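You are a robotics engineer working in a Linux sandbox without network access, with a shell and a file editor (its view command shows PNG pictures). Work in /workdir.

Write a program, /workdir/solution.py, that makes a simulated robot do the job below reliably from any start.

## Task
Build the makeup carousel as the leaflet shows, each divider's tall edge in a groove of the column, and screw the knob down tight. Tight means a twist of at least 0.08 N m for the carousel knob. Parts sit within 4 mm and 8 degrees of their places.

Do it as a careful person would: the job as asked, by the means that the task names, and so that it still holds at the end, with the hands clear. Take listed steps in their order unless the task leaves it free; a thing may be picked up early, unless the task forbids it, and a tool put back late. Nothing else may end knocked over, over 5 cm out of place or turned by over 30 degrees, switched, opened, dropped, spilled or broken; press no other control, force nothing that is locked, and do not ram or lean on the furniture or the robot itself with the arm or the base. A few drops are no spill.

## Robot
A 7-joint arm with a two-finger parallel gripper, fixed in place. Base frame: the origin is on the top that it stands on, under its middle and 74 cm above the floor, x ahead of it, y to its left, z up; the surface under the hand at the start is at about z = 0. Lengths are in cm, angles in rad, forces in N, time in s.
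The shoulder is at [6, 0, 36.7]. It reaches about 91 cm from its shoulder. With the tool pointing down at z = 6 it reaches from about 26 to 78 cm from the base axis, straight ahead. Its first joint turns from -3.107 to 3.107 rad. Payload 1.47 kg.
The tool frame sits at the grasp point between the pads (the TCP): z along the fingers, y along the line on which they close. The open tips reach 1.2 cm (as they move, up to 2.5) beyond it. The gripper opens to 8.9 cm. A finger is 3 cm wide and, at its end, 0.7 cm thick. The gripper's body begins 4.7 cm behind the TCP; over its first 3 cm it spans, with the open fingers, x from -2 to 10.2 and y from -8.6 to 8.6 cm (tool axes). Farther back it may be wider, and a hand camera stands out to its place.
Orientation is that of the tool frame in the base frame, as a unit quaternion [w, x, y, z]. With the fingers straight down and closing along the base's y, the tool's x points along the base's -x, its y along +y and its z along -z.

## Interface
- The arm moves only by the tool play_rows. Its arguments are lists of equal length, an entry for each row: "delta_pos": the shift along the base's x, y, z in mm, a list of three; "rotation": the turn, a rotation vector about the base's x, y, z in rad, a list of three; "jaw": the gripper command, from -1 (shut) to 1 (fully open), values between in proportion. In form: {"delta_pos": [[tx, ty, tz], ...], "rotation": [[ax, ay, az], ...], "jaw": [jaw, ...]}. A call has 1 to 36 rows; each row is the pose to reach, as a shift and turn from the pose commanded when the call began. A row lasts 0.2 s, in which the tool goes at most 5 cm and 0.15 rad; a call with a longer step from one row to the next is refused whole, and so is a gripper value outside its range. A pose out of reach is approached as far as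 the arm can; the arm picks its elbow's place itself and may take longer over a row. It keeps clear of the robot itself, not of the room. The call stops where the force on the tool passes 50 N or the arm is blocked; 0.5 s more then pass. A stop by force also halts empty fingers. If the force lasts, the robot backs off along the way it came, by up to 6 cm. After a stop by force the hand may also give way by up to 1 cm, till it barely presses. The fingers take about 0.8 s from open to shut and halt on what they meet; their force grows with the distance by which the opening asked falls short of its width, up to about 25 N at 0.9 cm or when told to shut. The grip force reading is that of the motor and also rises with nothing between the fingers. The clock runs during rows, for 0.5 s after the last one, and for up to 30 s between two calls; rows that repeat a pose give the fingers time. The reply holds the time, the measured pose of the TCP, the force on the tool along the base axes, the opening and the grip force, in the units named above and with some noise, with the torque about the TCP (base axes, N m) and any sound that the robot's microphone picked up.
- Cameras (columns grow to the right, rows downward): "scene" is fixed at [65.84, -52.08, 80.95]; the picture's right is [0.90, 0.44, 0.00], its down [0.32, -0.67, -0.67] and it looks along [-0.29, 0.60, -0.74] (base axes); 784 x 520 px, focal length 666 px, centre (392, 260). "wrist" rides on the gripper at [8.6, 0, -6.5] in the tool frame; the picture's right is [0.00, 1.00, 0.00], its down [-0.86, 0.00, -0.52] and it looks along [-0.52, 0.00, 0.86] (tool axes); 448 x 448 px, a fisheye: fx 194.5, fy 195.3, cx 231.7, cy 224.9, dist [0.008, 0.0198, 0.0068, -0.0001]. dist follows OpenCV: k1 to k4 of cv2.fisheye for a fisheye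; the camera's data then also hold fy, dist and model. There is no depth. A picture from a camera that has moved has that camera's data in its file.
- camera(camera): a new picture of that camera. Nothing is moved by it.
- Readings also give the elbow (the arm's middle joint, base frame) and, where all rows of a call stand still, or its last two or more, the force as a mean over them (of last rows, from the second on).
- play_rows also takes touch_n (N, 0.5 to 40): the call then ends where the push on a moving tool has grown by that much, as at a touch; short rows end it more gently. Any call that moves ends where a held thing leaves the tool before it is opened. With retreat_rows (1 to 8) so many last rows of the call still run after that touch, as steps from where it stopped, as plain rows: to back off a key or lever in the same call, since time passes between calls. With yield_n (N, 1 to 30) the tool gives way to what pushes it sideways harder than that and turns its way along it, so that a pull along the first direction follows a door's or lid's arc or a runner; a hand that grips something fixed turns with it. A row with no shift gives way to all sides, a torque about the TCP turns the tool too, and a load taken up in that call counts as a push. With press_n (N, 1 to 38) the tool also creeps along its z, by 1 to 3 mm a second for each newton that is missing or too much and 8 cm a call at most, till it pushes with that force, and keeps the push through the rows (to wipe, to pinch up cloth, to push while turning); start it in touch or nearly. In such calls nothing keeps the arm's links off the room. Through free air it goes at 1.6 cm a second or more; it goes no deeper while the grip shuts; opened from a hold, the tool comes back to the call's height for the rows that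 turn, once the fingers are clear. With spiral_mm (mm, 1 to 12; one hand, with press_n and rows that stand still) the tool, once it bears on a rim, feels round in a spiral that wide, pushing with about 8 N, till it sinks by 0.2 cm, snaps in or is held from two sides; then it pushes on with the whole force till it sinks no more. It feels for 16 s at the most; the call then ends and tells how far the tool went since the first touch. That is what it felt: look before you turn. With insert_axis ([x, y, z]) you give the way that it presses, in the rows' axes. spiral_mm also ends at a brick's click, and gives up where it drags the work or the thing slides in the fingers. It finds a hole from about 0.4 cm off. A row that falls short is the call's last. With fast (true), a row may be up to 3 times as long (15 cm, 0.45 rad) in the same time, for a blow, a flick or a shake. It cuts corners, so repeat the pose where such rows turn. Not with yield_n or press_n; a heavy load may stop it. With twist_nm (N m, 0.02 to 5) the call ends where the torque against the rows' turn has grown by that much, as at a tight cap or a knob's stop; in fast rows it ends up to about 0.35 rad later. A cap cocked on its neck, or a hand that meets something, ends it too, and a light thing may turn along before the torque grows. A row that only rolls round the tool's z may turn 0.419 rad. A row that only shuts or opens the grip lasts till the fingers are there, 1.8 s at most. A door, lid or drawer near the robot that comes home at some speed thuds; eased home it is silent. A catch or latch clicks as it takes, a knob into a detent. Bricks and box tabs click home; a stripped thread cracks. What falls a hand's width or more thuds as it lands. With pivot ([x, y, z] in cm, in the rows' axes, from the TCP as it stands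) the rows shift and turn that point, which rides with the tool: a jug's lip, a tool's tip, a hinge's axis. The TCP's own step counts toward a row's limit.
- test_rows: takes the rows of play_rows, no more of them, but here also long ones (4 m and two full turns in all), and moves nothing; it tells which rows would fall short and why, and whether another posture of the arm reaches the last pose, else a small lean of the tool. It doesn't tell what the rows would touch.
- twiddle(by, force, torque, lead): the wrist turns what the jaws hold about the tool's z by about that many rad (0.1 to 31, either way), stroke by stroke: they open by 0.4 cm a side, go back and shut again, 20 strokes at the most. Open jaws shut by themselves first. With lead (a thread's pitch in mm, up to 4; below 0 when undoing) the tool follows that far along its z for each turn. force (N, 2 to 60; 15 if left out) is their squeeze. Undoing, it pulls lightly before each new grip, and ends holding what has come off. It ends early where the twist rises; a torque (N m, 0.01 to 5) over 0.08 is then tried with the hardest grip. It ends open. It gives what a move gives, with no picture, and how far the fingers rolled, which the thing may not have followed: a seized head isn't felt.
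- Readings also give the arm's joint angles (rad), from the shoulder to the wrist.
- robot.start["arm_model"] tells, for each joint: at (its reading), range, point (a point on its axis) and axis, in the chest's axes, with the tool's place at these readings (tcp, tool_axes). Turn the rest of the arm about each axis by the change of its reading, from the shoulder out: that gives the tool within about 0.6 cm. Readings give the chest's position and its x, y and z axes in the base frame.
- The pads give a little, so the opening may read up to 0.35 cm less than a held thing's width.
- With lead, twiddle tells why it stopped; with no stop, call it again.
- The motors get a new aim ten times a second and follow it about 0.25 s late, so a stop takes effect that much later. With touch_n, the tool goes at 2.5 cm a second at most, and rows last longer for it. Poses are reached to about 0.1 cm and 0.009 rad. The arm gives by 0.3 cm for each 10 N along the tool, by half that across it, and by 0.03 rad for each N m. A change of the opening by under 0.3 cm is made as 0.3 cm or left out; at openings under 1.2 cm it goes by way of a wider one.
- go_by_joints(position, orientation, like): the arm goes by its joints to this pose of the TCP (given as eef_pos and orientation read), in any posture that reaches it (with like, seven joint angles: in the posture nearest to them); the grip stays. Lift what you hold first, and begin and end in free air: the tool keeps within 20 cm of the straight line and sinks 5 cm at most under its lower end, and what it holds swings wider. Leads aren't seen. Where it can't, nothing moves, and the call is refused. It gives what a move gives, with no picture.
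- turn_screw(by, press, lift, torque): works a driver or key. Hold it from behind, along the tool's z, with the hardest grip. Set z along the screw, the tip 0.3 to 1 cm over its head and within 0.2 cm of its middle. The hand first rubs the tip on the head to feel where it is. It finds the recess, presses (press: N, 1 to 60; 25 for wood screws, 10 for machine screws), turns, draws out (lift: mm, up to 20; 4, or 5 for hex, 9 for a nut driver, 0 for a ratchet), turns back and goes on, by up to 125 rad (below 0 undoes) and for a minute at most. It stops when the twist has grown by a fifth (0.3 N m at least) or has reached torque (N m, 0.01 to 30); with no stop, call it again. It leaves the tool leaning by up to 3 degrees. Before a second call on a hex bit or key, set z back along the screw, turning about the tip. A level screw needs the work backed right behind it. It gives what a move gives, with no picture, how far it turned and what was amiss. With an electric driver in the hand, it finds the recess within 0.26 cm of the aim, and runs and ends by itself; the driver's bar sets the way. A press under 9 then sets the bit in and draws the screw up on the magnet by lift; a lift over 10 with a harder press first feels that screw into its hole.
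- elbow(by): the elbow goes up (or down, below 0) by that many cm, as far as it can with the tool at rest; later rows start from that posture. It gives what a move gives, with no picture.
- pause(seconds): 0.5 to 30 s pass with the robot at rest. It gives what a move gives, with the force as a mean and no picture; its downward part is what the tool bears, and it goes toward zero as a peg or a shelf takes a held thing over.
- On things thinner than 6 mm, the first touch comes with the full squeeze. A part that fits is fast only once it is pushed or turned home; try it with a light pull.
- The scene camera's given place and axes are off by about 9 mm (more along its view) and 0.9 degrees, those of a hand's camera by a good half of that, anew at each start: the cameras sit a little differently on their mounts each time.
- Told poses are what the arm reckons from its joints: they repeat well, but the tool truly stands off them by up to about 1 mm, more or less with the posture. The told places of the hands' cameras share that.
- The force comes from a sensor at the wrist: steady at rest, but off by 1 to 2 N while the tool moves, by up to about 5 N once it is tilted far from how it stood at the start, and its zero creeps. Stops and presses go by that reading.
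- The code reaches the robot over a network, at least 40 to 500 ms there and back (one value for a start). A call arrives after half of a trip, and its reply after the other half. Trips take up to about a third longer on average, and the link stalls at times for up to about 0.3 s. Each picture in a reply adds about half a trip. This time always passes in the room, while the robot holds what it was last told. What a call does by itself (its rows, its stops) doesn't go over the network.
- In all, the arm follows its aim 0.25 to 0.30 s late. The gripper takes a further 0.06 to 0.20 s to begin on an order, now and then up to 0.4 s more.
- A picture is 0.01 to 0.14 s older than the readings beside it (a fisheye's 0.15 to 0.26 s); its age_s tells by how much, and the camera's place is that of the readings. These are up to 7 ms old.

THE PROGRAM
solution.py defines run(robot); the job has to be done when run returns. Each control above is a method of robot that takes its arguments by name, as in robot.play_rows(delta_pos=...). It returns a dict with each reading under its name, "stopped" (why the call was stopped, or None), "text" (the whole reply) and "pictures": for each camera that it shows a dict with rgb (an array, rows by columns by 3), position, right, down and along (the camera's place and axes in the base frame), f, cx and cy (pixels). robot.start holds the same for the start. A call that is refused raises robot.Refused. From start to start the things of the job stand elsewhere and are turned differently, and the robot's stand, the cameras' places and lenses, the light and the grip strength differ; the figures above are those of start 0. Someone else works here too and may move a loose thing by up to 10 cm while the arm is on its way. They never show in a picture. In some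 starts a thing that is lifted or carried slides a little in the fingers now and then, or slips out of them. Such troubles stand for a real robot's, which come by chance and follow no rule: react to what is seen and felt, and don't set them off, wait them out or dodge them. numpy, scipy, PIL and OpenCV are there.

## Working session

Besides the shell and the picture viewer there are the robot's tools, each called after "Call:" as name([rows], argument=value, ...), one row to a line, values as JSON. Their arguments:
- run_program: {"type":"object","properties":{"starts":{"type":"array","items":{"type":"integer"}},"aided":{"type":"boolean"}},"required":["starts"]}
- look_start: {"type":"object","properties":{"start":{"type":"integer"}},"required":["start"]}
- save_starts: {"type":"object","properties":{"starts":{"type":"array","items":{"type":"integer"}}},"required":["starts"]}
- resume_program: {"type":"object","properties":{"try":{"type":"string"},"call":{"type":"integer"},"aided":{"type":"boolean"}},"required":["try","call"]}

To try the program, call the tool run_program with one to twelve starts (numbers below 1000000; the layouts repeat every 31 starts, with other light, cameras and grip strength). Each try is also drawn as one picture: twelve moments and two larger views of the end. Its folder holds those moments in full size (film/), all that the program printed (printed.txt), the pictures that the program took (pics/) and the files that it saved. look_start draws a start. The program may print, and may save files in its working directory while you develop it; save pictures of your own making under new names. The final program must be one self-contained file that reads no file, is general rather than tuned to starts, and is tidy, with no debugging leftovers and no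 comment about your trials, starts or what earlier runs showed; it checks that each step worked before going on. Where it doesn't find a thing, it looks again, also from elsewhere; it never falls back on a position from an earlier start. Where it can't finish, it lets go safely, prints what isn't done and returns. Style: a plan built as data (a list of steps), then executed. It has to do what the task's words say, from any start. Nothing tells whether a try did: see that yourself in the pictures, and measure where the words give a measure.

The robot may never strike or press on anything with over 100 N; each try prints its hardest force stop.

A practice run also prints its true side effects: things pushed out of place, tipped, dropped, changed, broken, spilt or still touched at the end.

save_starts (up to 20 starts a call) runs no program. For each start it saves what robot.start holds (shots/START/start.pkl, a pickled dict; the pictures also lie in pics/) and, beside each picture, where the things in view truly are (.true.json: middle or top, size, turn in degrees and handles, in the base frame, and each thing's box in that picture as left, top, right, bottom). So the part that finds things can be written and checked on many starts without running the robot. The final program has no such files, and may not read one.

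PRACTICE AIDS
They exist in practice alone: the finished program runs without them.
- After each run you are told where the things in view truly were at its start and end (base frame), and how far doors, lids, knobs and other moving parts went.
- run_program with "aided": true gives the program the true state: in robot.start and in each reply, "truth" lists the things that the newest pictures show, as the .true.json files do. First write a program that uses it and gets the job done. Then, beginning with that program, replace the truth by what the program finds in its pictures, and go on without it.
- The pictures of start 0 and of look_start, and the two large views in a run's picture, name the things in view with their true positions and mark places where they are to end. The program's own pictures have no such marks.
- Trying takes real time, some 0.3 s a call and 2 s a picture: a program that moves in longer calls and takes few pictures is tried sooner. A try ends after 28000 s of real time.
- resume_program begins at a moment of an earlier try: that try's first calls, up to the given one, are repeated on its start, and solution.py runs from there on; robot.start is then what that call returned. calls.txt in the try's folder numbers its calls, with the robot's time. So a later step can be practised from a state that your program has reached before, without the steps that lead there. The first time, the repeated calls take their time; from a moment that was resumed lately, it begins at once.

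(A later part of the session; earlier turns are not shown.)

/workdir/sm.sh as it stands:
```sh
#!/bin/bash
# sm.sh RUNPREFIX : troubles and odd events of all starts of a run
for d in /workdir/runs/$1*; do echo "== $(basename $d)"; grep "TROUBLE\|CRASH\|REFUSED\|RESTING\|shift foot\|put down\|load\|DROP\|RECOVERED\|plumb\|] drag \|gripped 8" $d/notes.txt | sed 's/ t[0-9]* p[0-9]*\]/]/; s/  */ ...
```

```bash
cd /workdir && ls && wc -l src/*.py && ./sm.sh 029_ 200 80
```

```text
__pycache__
build.py
data.py
dev.py
devlog.py
ed.py
lib.py
mont.py
nt.sh
pics
pv.py
runs
shots
show.py
sm.sh
solution.py
src
start0
t.py
t1.py
t10.py
t11.py
t12.py
t13.py
t2.py
t3.py
t4.py
t5.py
t6.py
t7.py
t8.py
t9.py
tab.py
tmp
vis0.py
x1.py
x2.py
x3.py
x4.py
  109 src/a_base.py
   69 src/b_parts.py
   75 src/c_view.py
  210 src/d_fit.py
  124 src/e_search.py
  174 src/f_arm.py
  107 src/g_room.py
  220 src/h_scout.py
  359 src/i_hand.py
  377 src/j_build.py
 1824 total
== 029_start13
[119] DROP at [-0. -0.2 -0. ] 10.5
[142] EST (([26.68, 20.03, 5.98]), ([-0. , 0.56, 0.83]))
[155] gripped 8.25 [ 0.02 -0.03 0.04]
[160] put down [40.99 43.91 3.04] [0.006 0.003 1. ]
[189] EST (([46.68, 46.21, 0.2 ]), ([0., 1., 0.]))
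[189] TROUBLE the divider was no longer where it had been
[204] gripped 8.25 [-0.01 0.02 -0. ]
[209] put down [42.15 54.25 0.36] [0.002 1. 0.006]
[225] gripped 8.25 [-0.03 0.04 0.02]
[228] TROUBLE it slipped out of the fingers
[250] EST (([24.99, 52.55, 0.2 ]), ([-0., 1., 0.]))
[260] TROUBLE the divider has moved
[300] EST (([25.14, 22.18, 5.76]), ([ 0.99, -0.06, -0.09]))
[300] TROUBLE the divider was no longer where it had been
[315] RECOVERED 1
[318] DROP at [-0. -0. 0.] 13.7
[341] EST (([29.3 , 18.37, 5.4 ]), ([0., 0., 1.]))
[354] RECOVERED 2
[357] DROP at [ 1.1 1. -0. ] 16.8
[380] EST (([20.28, 9. , 0.2 ]), ([-0., -1., 0.]))
[394] gripped 8.25 [-0.03 0.06 0.05]
[400] put down [43.21 53.61 0.15] [ 0.004 -1. 0.005]
[416] gripped 8.25 [ 0.04 0.01 -0.01]
[424] put down leaning [-0.23 0.04 0.07] twist -1.4
[438] RECOVERED 3
[443] DROP at [-0.7 3.4 0. ] 17.0
[466] EST (([41.77, 27.15, 0.2 ]), ([ 0., -1., 0.]))
[478] gripped 8.25 [-0.01 0.07 0.02]
[486] put down leaning [0.01 0.09 0.06] twist -1.4
[512] EST (([ 8.25, 38.86, 0.2 ]), ([ 0., -1., 0.]))
[512] TROUBLE the divider was no longer where it had been
[526] gripped 8.25 [0.01 0.03 0.01]
[530] put down [43.14 53.7 0.19] [-0.003 -1. 0.002]
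[542] TROUBLE the divider has moved
[582] EST (([45.51, 52.19, 0.2 ]), ([ 0., -1., 0.]))
[582] TROUBLE the divider was no longer where it had been
[596] gripped 8.25 [0.04 0.02 0. ]
[604] put down leaning [-0.04 0.01 0.01] twist -1.6
[618] RECOVERED 4
== 029_start15
[63] load 12.56 [ 0.2 0.6 -0.5]
[66] load 2.18 [ 0.3 -1. 2.1]
[124] DROP at [-1.8 -0.5 -0. ] 16.5
[147] EST (([ 54.13, -17.91, 7.07]), ([ 0.01, -0. , 1. ]))
[158] RECOVERED 1
[161] DROP at [-0.6 0.5 -0. ] 16.5
[184] EST (([57.52, -7.93, 0.2 ]), ([0., 1., 0.]))
[195] RECOVERED 2
[198] DROP at [-0.6 -1. 0. ] 16.3
[221] EST (([ 49.25, -26.9 , 4.1 ]), ([-1., -0., -0.]))
[238] put down [31.43 13.76 0.13] [ 0.001 -0.005 1. ]
[255] RECOVERED 3
[259] DROP at [-0.1 0.4 -0. ] 12.7
[342] EST (([ 60.22, -10.7 , 1.6 ]), ([ 0.02, 0.96, -0.27]))
[415] RESTING divider [([57.5, -7.9, 0.2], 90, [0.0, 0.4]), ([59.6, -9.7, 0.6], 90, [0.4, 0.8]), ([62.9, -25.1, 5.4], 0, [0.6, 10.2])] EST None
[415] TROUBLE the divider was not found
[428] RECOVERED 4
== 029_start17
[122] DROP at [ 2.4 0.6 -0. ] 16.6
[145] EST (([54.96, -4.37, 4.1 ]), ([ 1., -0., -0.]))
[160] put down [ 3.875e+01 1.861e+01 -3.000e-02] [0.005 0.004 1. ]
[186] EST (([32.61, 16.41, 0.2 ]), ([ 0., -1., 0.]))
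[186] TROUBLE the divider was no longer where it had been
[200] gripped 8.24 [-0.27 -0.1 -0.01]
[208] put down leaning [-0.29 -0.08 -0.03] twist -1.4
[225] RECOVERED 1
[229] DROP at [ 0.7 -0.3 0. ] 16.9
[252] EST (([ 43.21, -26.75, 0.2 ]), ([0., 1., 0.]))
[265] gripped 8.24 [-0.02 0.05 0.01]
[270] TROUBLE it slipped out of the fingers
[295] EST (([ 31.83, -11.2 , 0.2 ]), ([0., 1., 0.]))
[308] gripped 8.24 [-0.03 -0.01 -0. ]
[312] put down [ 32.95 -27.13 0.2 ] [-0.001 1. -0. ]
[328] gripped 8.24 [-0.01 -0.03 -0.01]
[330] TROUBLE it slipped out of the fingers
[352] EST (([ 30.94, -21.28, 0.2 ]), ([0., 1., 0.]))
[364] gripped 8.24 [-0.01 0.02 -0.02]
[372] put down leaning [ 0. 0.01 -0.05] twist 1.3
[389] RECOVERED 2
[393] DROP at [-0.4 -4.2 -0. ] 16.9
[416] EST (([ 56.27, -36.44, 0.2 ]), ([ 0., -1., 0.]))
[429] gripped 8.24 [ 0.02 0.02 -0.02]
[437] put down leaning [-0.01 0.01 -0.03] twist 1.4
[454] RECOVERED 3
[457] DROP at [-1.5 0.5 -0. ] 16.8
[480] EST (([ 50.81, -17.58, 2.47]), ([ 0.04, -1. , 0.02]))
[503] EST (([ 55.39, -19.65, 5.67]), ([ 0.03, -0.11, 0.99]))
[503] TROUBLE the divider was no longer where it had been
[516] RECOVERED 4
== 029_start20
[119] DROP at [-1.7 0.7 0. ] 16.3
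[142] EST (([ 50.01, -19.05, 7.07]), ([ 0., -0., 1.]))
[153] RECOVERED 1
[156] DROP at [-0. -0. 0.] 16.4
[179] EST (([ 56.66, -12.86, 5.24]), ([ 0.09, -0.09, 0.99]))
[190] RECOVERED 2
[193] DROP at [-1.3 3. -0. ] 17.6
[216] EST (([59.15, -8.57, 0.2 ]), ([ 0., 1., -0.]))
[227] RECOVERED 3
[230] DROP at [-0.1 0.4 0. ] 14.7
[253] EST (([65.62, -3.78, 3.98]), ([-0.34, 0. , -0.94]))
[264] RECOVERED 4
```

```bash
cd /workdir && cat src/j_build.py
```

```text
# ---------------------------------------------------------------- building

KNOB_TIGHT = 13.05
LEAD, TIGHTENING = 1.25, 0.15               # of the thread, in mm and N m
ROD_WIDTH = 0.78
COLUMN_TOP = SEATS[COLUMN] + COLUMN.height
HOLE_TOP = {LARGE_DISH: 0.4, SMALL_DISH: 0.8}
GROOVE_ENTRY, GROOVE_BOTTOM = 1.2, 0.88     # distances of a divider's tall edge from the rod
PECKS = [radius * heading(2 * np.pi * k / count) for radius, count in ((0, 1), (0.18, 6), (0.36, 10)) for k in range(count)]


class Builder(Handler):
    """Puts the parts on the carousel."""

    def built(self, part):
        return [thing for thing in self.room.built if thing.part is part]

    # -- seeing

    def top_disc(self):
        return [thing for thing in self.room.carousel() if thing.part.radius > 5][-1]

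    def see_carousel(self, view):
        """Updates the carousel's place from a view from above; tells whether it is there."""
        room, disc = self.room, self.top_disc()
        view = view.without([view.tool(self.held.corners)] if self.held else [])
        pose = fit_outline([view], disc.part, disc.pose)
        pose, share = fit_rim(view, disc.part, pose, FLOATING[:3] if room.built else SLIDING)
        note("carousel", disc.part.name, np.round(pose.p - disc.pose.p, 2), round(share, 2), round(likeness([view], disc.part, pose), 2))  #dev
        if share < 0.55 or likeness([view], disc.part, pose) < 0.2 or abs(pose.p[2] - disc.pose.p[2]) > 0.7:
            return False
        room.foot = Pose(pose.p * [1, 1, 0])
        tip, share = fit_rim(view, ROD_TIP, room.foot)  #dev
        note("   tip", np.round(tip.p - room.foot.p, 2), round(share, 2))  #dev
        if self.built(COLUMN) and not self.built(SMALL_DISH):
            column = self.built(COLUMN)[0]
            pose, share = fit_column(view, room.foot @ column.pose)
            note("   column", np.round(pose.p - room.foot.p, 2), round(np.degrees(wrap(pose.yaw - column.pose.yaw)), 1), round(share, 2))  #dev
            if share < 0.6:
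                return False
            room.foot = Pose(pose.p * [1, 1, 0])
            spin = Pose.upright(0, 0, 0, pose.yaw - column.pose.yaw)
            for thing in room.built:
                thing.pose = spin @ thing.pose
        return True

    def find_carousel(self):
        """Looks for the carousel anew, by its widest disc."""
        room = self.room
        disc = room.carousel()[min(len(room.built), 1)]
        for station in [room.foot.p, *self.stations()]:
            views = self.survey(station, 36)
            views = [view.without([view.tool(self.held.corners)] if self.held else []) for view in views]
            for pose in self.spot(views, disc.part, 30, disc.pose.p[2]):
                room.foot = Pose(pose.p * [1, 1, 0])
                return
        raise Trouble("the carousel was not found")

    def look_at_carousel(self, axes, height=SIGHT_HEIGHT):
        """A view from straight over the rod, after which the carousel's place is known exactly."""
        for _ in range(3):
            view = self.look_from(self.sight_pose(self.room.foot.p, axes, height))
            before = self.room.foot.p
            if not self.see_carousel(view):
                self.find_carousel()
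            elif flat(self.room.foot.p - before) < 0.5:
                return view
        raise Trouble("the carousel does not look as it should")

    def see_held(self, view):
        """Updates the place of the held round part in the hand."""
        self.check_grip()
        part, held = self.held.part, self.held.pose
        if part in HOLE_TOP:
            hole = held([0, 0, HOLE_TOP[part]])
            ray = find_hole(view, view.tool(hole))
            if ray is None:
                raise Trouble(f"the hole of the {part.name} is not to be seen")
            eye, ray = view.tool.inverse()(view.camera.p), ray @ view.tool.R
            self.held.pose = held.shifted(eye + ray * (hole[1] - eye[1]) / ray[1] - hole)
        else:
            pose, share = fit_held(view, part, view.tool @ held)
            note("   pictured", np.round(view.tool.inverse()(pose.p) - held.p, 2), round(share, 2), np.round(np.degrees(turn_between(held.R, view.tool.R.T @ pose.R)), 1))  #dev
            if share > 0.6 and np.linalg.norm(pose.p - view.tool(held.p)) > 0.25:
                self.held.pose = view.tool.inverse() @ pose
        note("held", part.name, np.round(self.held.pose.p, 2), np.round(self.held.pose.p - held.p, 2))  #dev

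    def see_tip(self, view, height=None):
        """Updates the held divider's place from its lower corner, whose height may be known; tells by how much."""
        self.check_grip()
        pose, eye = view.tool @ self.held.pose, view.camera.p
        ray = find_tip(view, pose)
        if ray is None:
            raise Trouble("the divider's corner is not to be seen")
        if height is None:
            height = min(eye[2] + ray[2] * ((pose.p - eye) @ pose.R[:, 0]) / (ray @ pose.R[:, 0]), pose.p[2])
        corner = eye + ray * (height - eye[2]) / ray[2]
        note("tip", np.round((corner - pose.p) @ pose.R, 2))  #dev
        self.held.pose = Pose(view.tool.inverse()(corner), self.held.pose.R)
        return np.linalg.norm(corner - pose.p)

    def confirm(self, thing):
        """Looks from the side of the hand whether a part just let go sits in its place, and enters it as built."""
        room, part = self.room, thing.part
        pose = room.foot @ thing.pose
        yaws = [self.arm.aim.yaw] if part.radius else pose.yaw + np.array([1, -1]) * np.pi / 2
        yaw = min(yaws, key=lambda yaw: abs(wrap(yaw - bearing(pose.p))))
        self.arm.open_to(8.9)
        view = self.look_from(self.free_pose(Pose(pose(part.middle), pointing_down(yaw)).at_height(pose.p[2] + part.height + 7)))
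        if part.colour == "white":
            seen, share = fit_rim(view, part, fit_outline([view], part, pose), FLOATING[:3])
        else:
            seen = fit_outline([view], part, pose, np.c_[[UP, pose.R[:, 0]], np.zeros((2, 3))][:1 + (part is DIVIDER)])
        note("confirm", part.name, np.round((seen.p - pose.p) @ pose.R, 2), round(likeness([view], part, seen), 2))  #dev
        return flat(seen.p - pose.p) < 0.5 and -0.7 < seen.p[2] - pose.p[2] < 0.3 and likeness([view], part, seen) > 0.2

    def leave(self, thing):
        """Lets go of a part on the carousel and enters it as built if it is seen to sit in its place."""
        self.release()
        if not self.confirm(thing):
            self.room.add(self.search(thing.part, self.room.foot.p))
            raise Trouble(f"the {thing.part.name} does not sit in its place")
        self.room.built.append(thing)

    # -- putting parts on

    def choose_seat(self, yaws, offset=0.0):
        """Of the given directions of the held part on the carousel, the one that suits the arm best."""
        def score(yaw):
            seat = Pose.upright(*self.room.foot.p[:2], SEATS[self.held.part], yaw) @ Pose([offset, 0, 0])
            tools = [seat.at_height(z) @ self.held.pose.inverse() for z in (seat.p[2], 8, CARRY_HEIGHT) if z >= seat.p[2]]
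            room = min(self.room.clearance(tool(hand), [FOOT]) for tool in tools)
            twist = abs(twist_of(tools[0]))
            return min(room, 4) - 0.3 * twist - 10 * (twist > MAX_TWIST) - 10 * max(abs(overreach(tool)) for tool in tools)

        hand = hand_points(self.grasp.grip.opening)
        return max(yaws, key=score)

    def holding_at(self, point, yaw):
        """The tool's pose with the held part upright at that point."""
        return Pose.upright(*point, yaw) @ self.held.pose.inverse()

    def lower(self, seat, margin):
        """Lowers the held part along its guide to the seat, easing off sideways loads and pushing harder if it sticks."""
        arm, hanging = self.arm, self.arm.force
        for force in (5, 7, 9, 12, 15):
            if not arm.feel(-UP * (self.held_height() - seat + margin), force) or self.held_height() < seat + 0.25:
                break
            arm.play([arm.aim])
            note("   load", round(self.held_height(), 2), np.round(arm.force - hanging, 1))  #dev
            arm.play([arm.aim.shifted((arm.force - hanging) * [0.03, 0.03, 0])])

    def is_caught(self):
        """Whether the rod keeps the held part from moving sideways."""
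        arm, start = self.arm, self.arm.aim
        caught = [arm.feel(start.p + 0.4 * side * start.R[:, 1] - arm.aim.p, 2.5, 0.05) for side in (1, -1)]
        note("caught", caught)  #dev
        arm.move(start)
        return all(caught)

    def find_rod(self, yaw):
        """Pecks about over the rod's tip until the held part's hole takes it."""
        arm, part = self.arm, self.held.part
        for index, peck in enumerate(PECKS):
            if index % 6 == 0:
                self.see_held(arm.look())
            over = self.room.foot.p + peck + UP * (ROD_TIP.height + 0.8)
            arm.settle(self.held.pose.p, over, self.holding_at(over, yaw).R)
            arm.feel(-UP * 2.1, 3.5, 0.12)
            self.check_grip()
            note("entry", np.round(peck, 2), round(self.held_height(), 2))  #dev
            if self.is_caught() if part is KNOB else self.held_height() < ROD_TIP.height - 0.8:
                return
        raise Trouble(f"the {part.name} does not go onto the rod")

    def thread_on(self, part):
        """Puts a round part over the rod and lowers it onto its seat."""
        arm, room = self.arm, self.room
        self.take(part)
        turns = np.add.outer(GROOVES, [0, -0.3, 0.3]).ravel() if part is COLUMN else np.arange(0, 2 * np.pi, 0.2)
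        yaw = self.choose_seat(bearing(room.foot.p) + np.pi + turns)
        self.see_held(self.look_at_carousel(self.holding_at(room.foot.p, yaw).R))
        if part is LARGE_DISH and self.space_for_dish(room.foot) < 0.3:
            raise Trouble("there is no room round the foot")
        self.travel(self.holding_at(room.foot.p + UP * CARRY_HEIGHT, yaw))
        with contextlib.suppress(Slipped):      # it may have slid into its place
            self.find_rod(yaw)
            if part in HOLE_TOP:
                self.lower(SEATS[part], 0.4)
            else:
                arm.press(10 if part is COLUMN else 6)
            note("seat", round(self.held_height(), 2), arm.force)  #dev
            if self.held_height() > SEATS[part] + 0.8:
                raise Trouble(f"the {part.name} did not go down to its seat")
        self.leave(Thing(part, Pose.upright(0, 0, SEATS[part], yaw)))

    def find_groove(self, groove):
        """Brings the held divider's lower corner into the groove that lies at that angle round the column."""
        arm, column = self.arm, self.built(COLUMN)[0]

        def above(out, beside=0.0):
            yaw = column.pose.yaw + groove
            return self.holding_at(Pose.upright(*self.room.foot.p, yaw)([out, beside, COLUMN_TOP + 1.5]), yaw)

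        self.look_at_carousel(above(0).R)
        touched = None
        for beside in (0, 0, 0, 0.08, -0.08, 0.16, -0.16):
            self.travel(above(4.0))
            view = arm.look()
            slide = self.see_tip(view, None if touched is None else COLUMN_TOP + view.tool.p[2] - touched)
            if not self.see_carousel(view):
                raise Trouble("the carousel is no longer where it was")
            arm.move(above(4.0))
            gauging = touched is None and slide > 0.7    # then the corner's height is first felt beside the groove
            entry = above(GROOVE_ENTRY, 0.9 if gauging else beside)
            arm.settle(self.held.pose.p, entry(self.held.pose.p), entry.R, 0.2 if gauging else 0.025)
            blocked = arm.feel(-UP * (3.2 + slide * gauging), 3.5, 0.15)
            self.check_grip()
            note("entry", gauging, beside, round(self.held_height(), 2), blocked)  #dev
            if not blocked and not gauging:
                return
            touched = arm.pose.p[2] if blocked else None
        raise Trouble("the divider does not go into the groove")

    def slot_in(self, part):
        """Slides a divider down a free groove of the column, tall edge first."""
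        arm, room, column = self.arm, self.room, self.built(COLUMN)[0]
        self.take(part)
        free = [angle for angle in GROOVES
                if all(abs(wrap(column.pose.yaw + angle - thing.pose.yaw)) > 1 for thing in self.built(DIVIDER))]
        groove = self.choose_seat(column.pose.yaw + np.array(free), GROOVE_BOTTOM) - column.pose.yaw
        self.find_groove(groove)
        seat = Pose.upright(0, 0, SEATS[part], column.pose.yaw + groove) @ Pose([GROOVE_BOTTOM, 0, 0])
        with contextlib.suppress(Slipped):      # it may have slid into its place
            self.lower(SEATS[LARGE_DISH] + LARGE_DISH.height + 1.0, 0)
            note("down", round(self.held_height(), 2))  #dev
            arm.feel(-1.3 * seat.R[:, 0], 2, 0.05)
            note("pushed", round(flat(arm.pose(self.held.pose.p) - room.foot.p), 2))  #dev
            self.lower(SEATS[part], 1.2)
            note("seat", round(self.held_height(), 2))  #dev
            if self.held_height() > SEATS[part] + 1.2:
                raise Trouble("the divider did not go down to its seat")
        self.leave(Thing(part, seat))

    def screw_down(self, part):
        """Turns the knob until it stops with the twist asked for, and looks whether it has gone down."""
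        arm, room, knob = self.arm, self.room, self.built(part)[0]
        axes = pointing_down(bearing(room.foot.p))
        self.look_at_carousel(axes, 22)
        arm.open_to(5.4)
        self.travel(Pose(room.foot.p + UP * (SEATS[part] + 3.6), axes))
        if self.misses:
            arm.twiddle(by=-4, force=15, lead=-LEAD)
        stopped = any(arm.twiddle(by=20, force=15, torque=TIGHTENING, lead=LEAD) for _ in range(4))
        arm.open_to(5.4)
        arm.move(arm.aim.shifted(5 * UP), 1.2)
        if not (self.confirm(Thing(part, knob.pose.at_height(KNOB_TIGHT))) and stopped):
            raise Trouble("the knob is not tight")

    # -- making room

    def space_for_dish(self, foot):
        rims = np.vstack([circle(radius, height)[0] for radius in (8.3, LARGE_DISH.radius) for height in (2, 4.6, 9)])
        return self.room.clearance(foot(rims), [FOOT] + [thing for thing in self.room.loose if thing.part is LARGE_DISH])

    def shift_foot(self):
        """Takes the foot by its rod and sets it just far enough aside for the large dish to go down round it."""
        arm, room = self.arm, self.room

        def score(shift):
            halfway, end = (self.space_for_dish(room.foot.shifted(share * shift)) for share in (0.5, 1))
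            return min(end, 3) + 10 * min(halfway + 1.5, 0) - 0.25 * flat(shift)

        shift = max((far * heading(angle) for far in range(2, 13) for angle in ALL_ROUND), key=score)
        note("shift foot", np.round(shift, 1), round(self.space_for_dish(room.foot), 2), round(score(shift), 2))  #dev
        hand = hand_points(3) + [0, 0, -10.5]
        axes = max((pointing_down(bearing(room.foot.p) + twist) for twist in (0, 1, -1, 2, -2)),
                   key=lambda axes: min(room.clearance(Pose(room.foot.p, axes)(hand), [FOOT]), 3))
        arm.open_to(3)
        self.look_at_carousel(axes)
        self.travel(Pose(room.foot.p + 10.5 * UP, axes))
        arm.open_to(0)
        with contextlib.suppress(Slipped):
            if abs(arm.width - ROD_WIDTH) < 0.25:
                arm.move(arm.aim.shifted(0.6 * UP), 0.3)
                arm.feel(shift, 5)
                arm.feel(-UP, 3, 0.1)
        room.foot = Pose(arm.pose.p * [1, 1, 0])
        arm.open_to(3)
        self.look_at_carousel(axes)

    def make_room(self):
        """Sees to it that the large dish will go down round the foot, and that the knob can be taken after that."""
        room = self.room
        cramped = self.space_for_dish(room.foot) < 0.8
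        if self.held is not None and (cramped or self.held.part is KNOB):
            self.put_down()
        if cramped:
            self.shift_foot()
        for knob in [thing for thing in room.loose if thing.part is KNOB and self.held is None]:
            if flat(knob.middle - room.foot.p) < 16 and room.fixture_gaps(knob.middle[None] + 3 * UP) < 9:
                if self.pick_up(knob):
                    self.put_down()

    def begin_with(self, part):
        self.make_room()
        self.thread_on(part)

    # -- when things go wrong

    def recover(self, trouble):
        """Gets the hand clear; looks for a part that has fallen, and has one that keeps failing taken anew."""
        arm = self.arm
        self.misses += 1
        if self.held is None:
            arm.open_to(arm.width + 1.5)
            arm.move(self.lifted(arm.aim), 2)
            if self.misses % 2 == 0:
                self.look_at_carousel(pointing_down(bearing(self.room.foot.p)), 22)
        elif isinstance(trouble, Slipped):
            lost = Thing(self.held.part, arm.pose @ self.held.pose)
            self.release()
            self.room.add(self.search(lost.part, lost.middle))
        else:
            arm.move(self.lifted(arm.aim), 1.5)
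            self.grasp.final &= self.held.part.colour != "gold" and self.misses % 3 > 0

    def carry_out(self, title, action, part):
        """Tries a step until it works or has failed too often."""
        self.misses, trouble = 0, None
        while True:
            try:
                if trouble:
                    self.recover(trouble)
                note("STEP", title)  #dev
                return action(self, part)
            except (Trouble, self.arm.robot.Refused) as latest:
                print(f"{title}: {latest}")
                note("TROUBLE", latest)  #dev
                trouble = latest
                if self.misses >= 8:
                    raise

    def give_up(self):
        """Puts down what is held and gets the hand clear."""
        with contextlib.suppress(Trouble, self.arm.robot.Refused):
            if self.held is not None:
                self.put_down()
            self.arm.move(self.lifted(self.arm.aim), 2)


PLAN = [
    ("put the large dish over the rod", Builder.begin_with, LARGE_DISH),
    ("put the column over the rod", Builder.thread_on, COLUMN),
    ("put the first divider in a groove", Builder.slot_in, DIVIDER),
    ("put the second divider in a groove", Builder.slot_in, DIVIDER),
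    ("put the third divider in a groove", Builder.slot_in, DIVIDER),
    ("put the small dish over the rod", Builder.thread_on, SMALL_DISH),
    ("set the knob on the rod", Builder.thread_on, KNOB),
    ("screw the knob down tight", Builder.screw_down, KNOB),
]


def run(robot):
    builder = Builder(robot)
    steps = list(PLAN)
    try:
        builder.get_bearings()
        while steps:
            builder.carry_out(*steps[0])
            steps.pop(0)
    except (Trouble, robot.Refused) as trouble:
        builder.give_up()
        print(f"Stopping because {trouble}. Not done: {'; '.join(title for title, _, _ in steps)}.")
    else:
        print("The carousel is built and its knob is tight.")
```

```bash
cd /workdir && cat src/i_hand.py
```

```text
# ---------------------------------------------------------------- taking and putting down

PAD = 1.4                                   # from the TCP to the middle of the shut pads
PITCHES = np.arange(-20, 20) * np.pi / 20
ALL_ROUND = np.arange(28) * np.pi / 14
LEANING = 0.17                              # of a divider that is stood against the large dish


@dataclass(eq=False)
class Grip:
    """A way to hold a part. The tool's yaws are in the part's frame, and the pads' middle turns with them."""
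    part: Part
    yaws: list
    pads: tuple
    opening: float
    width: float
    builds: bool = True     # whether the part can be built in from this grip

    def tool(self, yaw, pitch):
        axes = pointing_down(0, pitch)
        return Pose.upright(0, 0, 0, yaw) @ Pose(self.pads - (PAD - finger_retreat(self.width)) * axes[:, 2], axes)

    @property
    def advance(self):
        """How far the fingertips move ahead as they close."""
        return finger_retreat(self.opening) - finger_retreat(self.width)


GRIPS = [
    Grip(LARGE_DISH, ALL_ROUND, (0, 9.35, 1.7), 2.4, 0.44),
    Grip(LARGE_DISH, ALL_ROUND, (0, -9.35, 1.7), 2.4, 0.44),
    Grip(COLUMN, ALL_ROUND, (0, 0, 8.1), 5.6, 3.96),
    Grip(COLUMN, ALL_ROUND, (0, 0, 1.9), 5.6, 3.96),
    Grip(DIVIDER, [np.pi], (-3.6, 0, 7.0), 2.2, 0.40),
    Grip(DIVIDER, [0], (3.6, 0, 7.0), 2.2, 0.40, builds=False),
    Grip(DIVIDER, [np.pi / 2], (0, -4.1, 3.8), 8.9, 8.2, builds=False),
    Grip(DIVIDER, [-np.pi / 2], (0, 4.1, 3.8), 8.9, 8.2, builds=False),
    Grip(SMALL_DISH, ALL_ROUND, (0, 5.95, 1.7), 2.4, 0.56),
    Grip(SMALL_DISH, ALL_ROUND, (0, -5.95, 1.7), 2.4, 0.56),
    Grip(KNOB, ALL_ROUND, (0, 0, 2.3), 4.4, 2.96),
]


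@dataclass(eq=False)
class Grasp:
    """A grip on a thing as it lies."""
    grip: Grip
    tool: Pose              # in the part's frame
    pitch: float            # of the tool when the part is upright
    final: bool = False     # whether the part is built in from it, or put down first
    grazing: bool = False   # whether the fingertips go right down to what the part lies on


def way_out(tool):
    """The steepest direction in which the open fingers leave a part."""
    return unit(UP - tool.R[2, 1] * tool.R[:, 1])


def putting_pitch(grasp):
    """The tool's pitch for putting the part down: upright if the hand allows it, else on its side, or None."""
    corners, hand = grasp.tool.inverse()(grasp.grip.part.corners), hand_points(grasp.grip.width)
    for quarter in (0, 1, -1) if grasp.grip.width > 1 else (0,):
        pitch = wrap(grasp.pitch + quarter * np.pi / 2)
        true_pitch = pitch - LEANING * (grasp.grip.width > 8 and not quarter)
        up = pointing_down(0, true_pitch)[2]
        if -0.8 < true_pitch < 1.3 and (hand @ up).min() > (corners @ up).min():
            return pitch
    return None


class Handler(Scout):
    """Takes things, keeps track of them in the hand and puts them down."""

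    def __init__(self, robot):
        super().__init__(robot)
        self.grasp = None
        self.misses = 0     # failed attempts at the present step

    # -- choosing a grasp

    def conceivable_grasps(self, thing):
        """(cost, grasp) for all that the arm can reach, cheapest first."""
        options = []
        for grip in (grip for grip in GRIPS if grip.part is thing.part):
            for yaw, pitch in itertools.product(grip.yaws, PITCHES):
                grasp = Grasp(grip, grip.tool(yaw, pitch), pitch)
                tool = thing.pose @ grasp.tool
                lean = np.arctan2(flat(tool.R[:, 2]), -tool.R[2, 2])
                if lean > 1.0 or abs(twist_of(tool)) > MAX_TWIST or overreach(tool) or overreach(tool.shifted(4 * UP)):
                    continue
                grasp.final = grip.builds and abs(pitch) < 0.5 and (thing.standing or thing.part.colour != "gold")
                chance = self.random.uniform(0, 0.3 * self.misses)
                options.append((0.1 * abs(twist_of(tool)) + 3 * lean + 4 * (not grasp.final) + chance, grasp))
        return sorted(options, key=lambda option: option[0])

    def fit_fingers(self, thing, grasp):
        """Draws a grasp back until the fingertips are free; tells whether they still reach the part."""
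        tool = thing.pose @ grasp.tool
        back, tip = way_out(tool), finger_points(grasp.grip.opening)[0] + grasp.grip.advance * UP
        tips = tool(np.vstack([tip, tip * [1, -1, 1]]))
        depth = ((tool([0, 0, PAD - finger_retreat(grasp.grip.width)]) - tips) @ back).max()
        for rise in np.arange(0, depth, 0.05):
            points = tips + rise * back
            if min(self.room.clearance(points, [thing]), thing.gaps(points).min() - 0.15, points[:, 2].min()) > 0.07:
                grasp.tool = thing.pose.inverse() @ tool.shifted(rise * back)
                grasp.grazing = depth - rise < 0.5
                return not grasp.grazing or grasp.grip.width > 8
        return False

    def choose_grasp(self, thing):
        """The grasp that gets on with the job best and leaves the hand the most room, or None."""
        best, best_score = None, -np.inf
        for cost, grasp in self.conceivable_grasps(thing):
            if 3 - cost < best_score:
                break
            if not self.fit_fingers(thing, grasp):
                continue
            tool, hand = thing.pose @ grasp.tool, hand_points(grasp.grip.opening)
            points = np.vstack([tool(hand) + rise * way_out(tool) for rise in (0, 2, 4, 8)])
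            room = self.room.clearance(points, [thing])
            own = thing.gaps(points) - np.tile(np.where(hand[:, 2] < -4, 0.7, 0.1), 4)
            pitch = grasp.pitch if grasp.final else putting_pitch(grasp)
            if pitch is not None and min(room, own.min(), points[:, 2].min()) > 0.05:
                score = min(room, 3) - 0.5 / (room + 0.1) - cost - 5 * (abs(pitch - grasp.pitch) > 1) - 0.5 * abs(pitch)
                if score > best_score:
                    best, best_score = grasp, score
        note("grasp", thing.part.name, round(best_score, 2), *([best.grip.pads, round(best.pitch, 2), best.final, best.grazing, "twist", round(twist_of(thing.pose @ best.tool), 2)] if best else []))  #dev
        return best

    # -- taking

    def loose(self, part):
        """The loose parts of that kind, fallen ones first, then the nearest; one on the carousel comes alone."""
        room = self.room
        if all(thing.part is not part for thing in room.loose):
            room.add(self.search(part, room.foot.p))
        things = sorted((thing for thing in room.loose if thing.part is part),
                        key=lambda thing: (thing.standing, thing.pose.p[2], flat(thing.middle - SHOULDER)))
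        return [thing for thing in things if flat(thing.middle - room.foot.p) < 11] or things

    def find_again(self, thing):
        self.room.loose.remove(thing)
        self.room.add(self.search(thing.part, thing.middle))

    def take(self, part):
        """Ends with the part held so that it can be built in."""
        for _ in range(5):
            if self.held is not None and not self.grasp.final:
                self.put_down()
            if self.held is None:
                things = self.loose(part)
                if not any(map(self.pick_up, things)) and not any(map(self.drag, things)):
                    break
            if self.held is not None and self.grasp.final:
                return
        raise Trouble(f"no way was found to take the {part.name}")

    def pick_up(self, thing):
        """Makes sure of the thing's place from right above, grips it and lifts it; tells whether there is a grasp."""
        arm, part, grasp = self.arm, thing.part, self.choose_grasp(thing)
        if grasp is None:
            return False
        tool = thing.pose @ grasp.tool
        arm.open_to(grasp.grip.opening)
        pose = self.examine(self.look_from(self.sight_pose(thing.middle, tool.R)), thing)
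        if pose is None:
            self.find_again(thing)
            raise Trouble(f"the {part.name} was no longer where it had been")
        if part.radius and thing.standing:
            grasp.tool = Pose(axes=pose.R.T @ thing.pose.R) @ grasp.tool
        thing.pose, tool = pose, pose @ grasp.tool
        back = way_out(tool)
        view = self.look_from(tool.shifted(back * (((thing.corners - tool.p) @ back).max() + 4.6)))
        again = fit_outline([view], part, pose)
        note("hover", np.round(again(part.middle) - thing.middle, 2), round(likeness([view], part, pose), 2))  #dev
        if flat(again(part.middle) - thing.middle) > 0.5 or likeness([view], part, pose) < 0.3:
            raise Trouble(f"the {part.name} has moved")
        self.close_on(thing, grasp)
        arm.move(arm.aim.shifted(2.2 * back), 0.6)
        self.draw_out()
        return True

    def close_on(self, thing, grasp):
        arm, part, tool = self.arm, thing.part, thing.pose @ grasp.tool
        back = way_out(tool)
        if arm.feel(tool.p + back * grasp.grazing * 0.6 - arm.aim.p, 4):
            raise Trouble(f"the fingers met something on the way to the {part.name}")
        if grasp.grazing and arm.feel(-1.3 * back, 3, 0.08):
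            arm.move(arm.aim.shifted(back * (grasp.grip.advance + 0.05)))
        arm.open_to(0)
        note("gripped", arm.width, np.round(arm.pose.p - tool.p, 2))  #dev
        if abs(arm.width - grasp.grip.width) > 0.25:
            raise Trouble(f"the fingers did not close on the {part.name}")
        error = np.r_[tool.inverse()(arm.pose.p), turn_between(tool.R, arm.pose.R) @ tool.R]
        self.room.loose.remove(thing)
        self.held, self.grasp = Thing(part, grasp.tool.nudged(error * [1, 0, 1, 0, 1, 0]).inverse()), grasp

    def draw_out(self):
        """Moves a part that lay under something sideways until the way up is free."""
        start, body = self.arm.aim, self.body()
        for distance, angle in itertools.product(np.arange(0, 14, 1.5), np.arange(0, 2 * np.pi, np.pi / 8)):
            goal = start.shifted(distance * heading(angle))
            rising = min(self.room.fixture_gaps(goal.shifted(rise * UP)(body)).min() for rise in range(2, 12, 2))
            if rising > min(1.2, 0.8 + distance) and not overreach(goal) and (
                    not distance or min(self.room.clearance(pose(body)) for pose in line(start, goal, 2)) > 0.3):
                note("draw out", distance, angle)  #dev
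                return self.arm.move(goal, 1.5) if distance else None

    # -- dragging what can't be gripped where it lies

    def touches(self, thing):
        """Free poses of the shut hand with its fingertips on top of the thing, the best first."""
        hand, options = hand_points(0), []
        for offset in [np.zeros(3)] + [3 * heading(angle) for angle in ALL_ROUND[::4]]:
            plumb_line = (thing.middle + offset) * [1, 1, 0] + np.outer(np.arange(16, 0, -0.1), UP)
            for point, twist, pitch in itertools.product(plumb_line[thing.gaps(plumb_line) < 0][:1],
                                                         np.arange(-2.5, 2.6, 0.5), (0, -0.4, 0.4, -0.8, 0.8)):
                axes = pointing_down(bearing(point) + twist, pitch)
                tool = Pose(point - axes @ [0, 0, 2.45] + UP * (0.3 + 1.5 * abs(pitch)), axes)
                room = 0 if overreach(tool) else min(
                    self.room.clearance(tool(hand) + rise * UP, [thing]) for rise in (0, 4, 8))
                if room > 0.5 and tool(hand)[:, 2].min() > 0:
                    cost = 2 * abs(pitch) + 0.5 * flat(offset) + self.random.uniform(0, 0.2 + 0.3 * self.misses)
                    options.append((cost - min(room, 2), tool))
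        return [tool for _, tool in sorted(options, key=lambda option: option[0])]

    def drags(self, thing):
        """Shifts that bring the thing into the open and scrape along few others, the best first."""
        room, points = self.room, thing.pose(surface(thing.part, 100, self.random)[0]) + 0.5 * UP
        points = np.vstack([points[::8], points * [1, 1, 0] + UP * points[:, 2].max()])    # it can climb what it lies on

        def score(shift):
            end = (thing.middle + shift) * [1, 1, 0]
            swept = np.vstack([points + share * shift for share in np.linspace(0.1, 1, 12)])
            scraped = np.mean(room.gaps(swept, [thing]) < 0.4) * flat(shift)
            awkward = max(abs(flat(end - SHOULDER) - 46) - 16, 0) + room.beyond(end)
            space = room.clearance(end + np.outer([1, 4, 8], UP), [thing])
            return min(space, 11) - 15 * scraped - 0.6 * awkward - 0.1 * flat(shift)

        shifts = sorted((far * heading(angle) for far in (5, 10, 15) for angle in ALL_ROUND), key=score, reverse=True)
        note("drags", [(np.round(s[:2]).tolist(), round(score(s), 1)) for s in shifts[:3]])  #dev
        return shifts[:20]

    def drag(self, thing):
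        """Slides a thing into the open under the shut fingertips; tells whether there is a way to."""
        arm, hand, touches = self.arm, hand_points(0), self.touches(thing)[:25]
        for shift, tool in itertools.product(self.drags(thing), touches):
            way = [tool.shifted(share * shift) for share in (1, 0.5, 0.75, 0.25)]
            if all(not overreach(pose) and abs(twist_of(pose)) < MAX_TWIST
                   and self.room.clearance(pose(hand), [thing]) > 0.3 for pose in way):
                break
        else:
            return False
        note("drag", np.round(shift, 1), np.round(tool.p, 1), np.round(tool.R[:, 2], 2))  #dev
        arm.open_to(0)
        self.travel(tool.shifted(1.5 * UP))
        if arm.feel(-4 * UP, 3, 0.2):
            arm.play(line(arm.aim, arm.aim.shifted(shift), 0.75), press_n=5, touch_n=15, insert_axis=[0, 0, -1])
            arm.aim = arm.pose
        arm.move(self.lifted(arm.aim), 2)
        self.find_again(thing)
        return True

    # -- holding

    def check_grip(self):
        if abs(self.arm.width - self.grasp.grip.width) > 0.35:
            raise Slipped("it slipped out of the fingers")

    def held_height(self):
        return self.arm.pose(self.held.pose.p)[2]

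    # -- putting down

    def free_spot(self, pitch):
        """The tool's pose that rests the held part on a bare patch of the table, within easy reach."""
        room, body = self.room, self.body()
        rest = -(self.held.corners @ pointing_down(0, pitch)[2]).min()
        best, best_score = None, 0
        for away, angle, twist in itertools.product(range(30, 62, 3), np.arange(-1.2, 1.2, 0.08), (-1.2, 1.2)):
            angle += bearing(room.foot.p)
            tool = Pose(SHOULDER + away * heading(angle), pointing_down(angle + twist, pitch)).at_height(rest)
            thing = Thing(self.held.part, tool @ self.held.pose)
            beyond = room.beyond(thing.middle)
            space = min(room.clearance(thing.corners), 9) - 0.5 * beyond - self.random.uniform(0, 0.3 * self.misses)
            if beyond < 4 and space + 4 > best_score and not overreach(tool):
                hand = min(room.clearance(tool.shifted(rise * UP)(body)) for rise in (0, 5, 10))
                score = space + min(hand, 4) - (thing.part is DIVIDER) * max(abs(wrap(thing.pose.yaw + np.pi - angle)) - 2, 0)
                if hand > 1 and score > best_score:
                    best, best_score = tool, score
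        if best is None:
            raise Trouble(f"there is no room to put the {self.held.part.name} down")
        note("spot", np.round(best.p, 1), round(best_score, 1), round(pitch, 2))  #dev
        return best

    def leaning_spot(self):
        """A divider's pose on the table, leaning on the large dish, that the hand gets to and can take it from."""
        room, hand, options = self.room, hand_points(self.grasp.grip.opening), []
        for angle, side in itertools.product(np.arange(0, 2 * np.pi, 0.12), (1, -1)):
            outward = heading(angle)
            axes = turn(LEANING * np.cross(outward, UP)) @ turn(UP * (angle + side * np.pi / 2))
            away = LARGE_DISH.radius + (SEATS[LARGE_DISH] + LARGE_DISH.height) * np.tan(LEANING) + 0.3
            plate = Thing(DIVIDER, Pose(room.foot.p + away * outward + 0.04 * UP - axes @ (DIVIDER.middle * [1, 0, 0]), axes))
            tool = plate.pose @ self.held.pose.inverse()
            tools = [tool.shifted(out * outward + rise * UP) for out, rise in ((0, 0), (0, 6), (3, 0), (3, 6), (3, 12))]
            if abs(twist_of(tool)) > 2.5 or any(map(overreach, tools)) or tool(hand)[:, 2].min() < 0.2:
                continue
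            space = min(room.clearance(plate.corners + 3 * outward, [FOOT]), *(room.clearance(each(hand)) for each in tools))
            wrist = room.clearance(wrist_of(tool)[None])
            cost = abs(abs(twist_of(tool)) - 1.2) + 0.1 * flat(tool.p - self.arm.aim.p) + self.random.uniform(0, 0.5 * self.misses)
            if space > 0.3 and wrist > 7:
                options.append((cost - min(space, 2) - 0.3 * min(wrist, 14), plate))
        for _, plate in sorted(options, key=lambda option: option[0])[:12]:
            grasp = self.choose_grasp(plate)
            if grasp and grasp.final:
                return plate.pose
        return None

    def lean_on_dish(self, pose):
        """Stands the held divider against the large dish: on its own it would topple as the fingers open."""
        arm, tool = self.arm, pose @ self.held.pose.inverse()
        outward = unit((pose(DIVIDER.middle) - self.room.foot.p) * [1, 1, 0])
        self.travel(tool.shifted(3 * outward + 3 * UP))
        arm.feel(-4.5 * UP, 2.5, 0.15)
        if self.grasp.grip.width < 1:
            arm.press(12)       # brings its whole lower edge down, should it have turned in the fingers
        arm.move(arm.aim.shifted(0.3 * UP))
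        arm.feel(-3 * outward, 2.5, 0.2)
        arm.feel(-0.6 * UP, 2, 0.08)
        self.check_grip()
        note("put down leaning", np.round(arm.pose.p - tool.p, 2), "twist", round(twist_of(tool), 1))  #dev
        return pose

    def rest_on_table(self, pitch, upright):
        arm = self.arm
        self.travel(self.free_spot(pitch).shifted(3 * UP))
        self.check_grip()
        arm.feel(-4.5 * UP, 2.5, 0.15)
        self.check_grip()
        pose = arm.pose @ self.held.pose
        note("put down", np.round(pose.p, 2), np.round(pose.R[2], 3))  #dev
        return Pose.upright(*pose.p[:2], 0, pose.yaw) if upright else rested(self.held.part, pose)

    def put_down(self):
        """Rests the held part, upright if the grasp allows it, to be taken anew."""
        part, pitch = self.held.part, putting_pitch(self.grasp)
        pitch = self.grasp.pitch if pitch is None else pitch
        upright = abs(pitch - self.grasp.pitch) < 1
        spot = self.leaning_spot() if upright and part is DIVIDER else None
        self.room.add(Thing(part, self.rest_on_table(pitch, upright) if spot is None else self.lean_on_dish(spot)))
        self.release()

    def release(self):
        """Opens the fingers and draws them up, clear of the part."""
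        arm, self.held = self.arm, None
        arm.open_to(self.grasp.grip.opening)
        arm.move(arm.aim.shifted(4 * way_out(arm.aim)), 1.6)
        arm.move(self.lifted(arm.aim))
```

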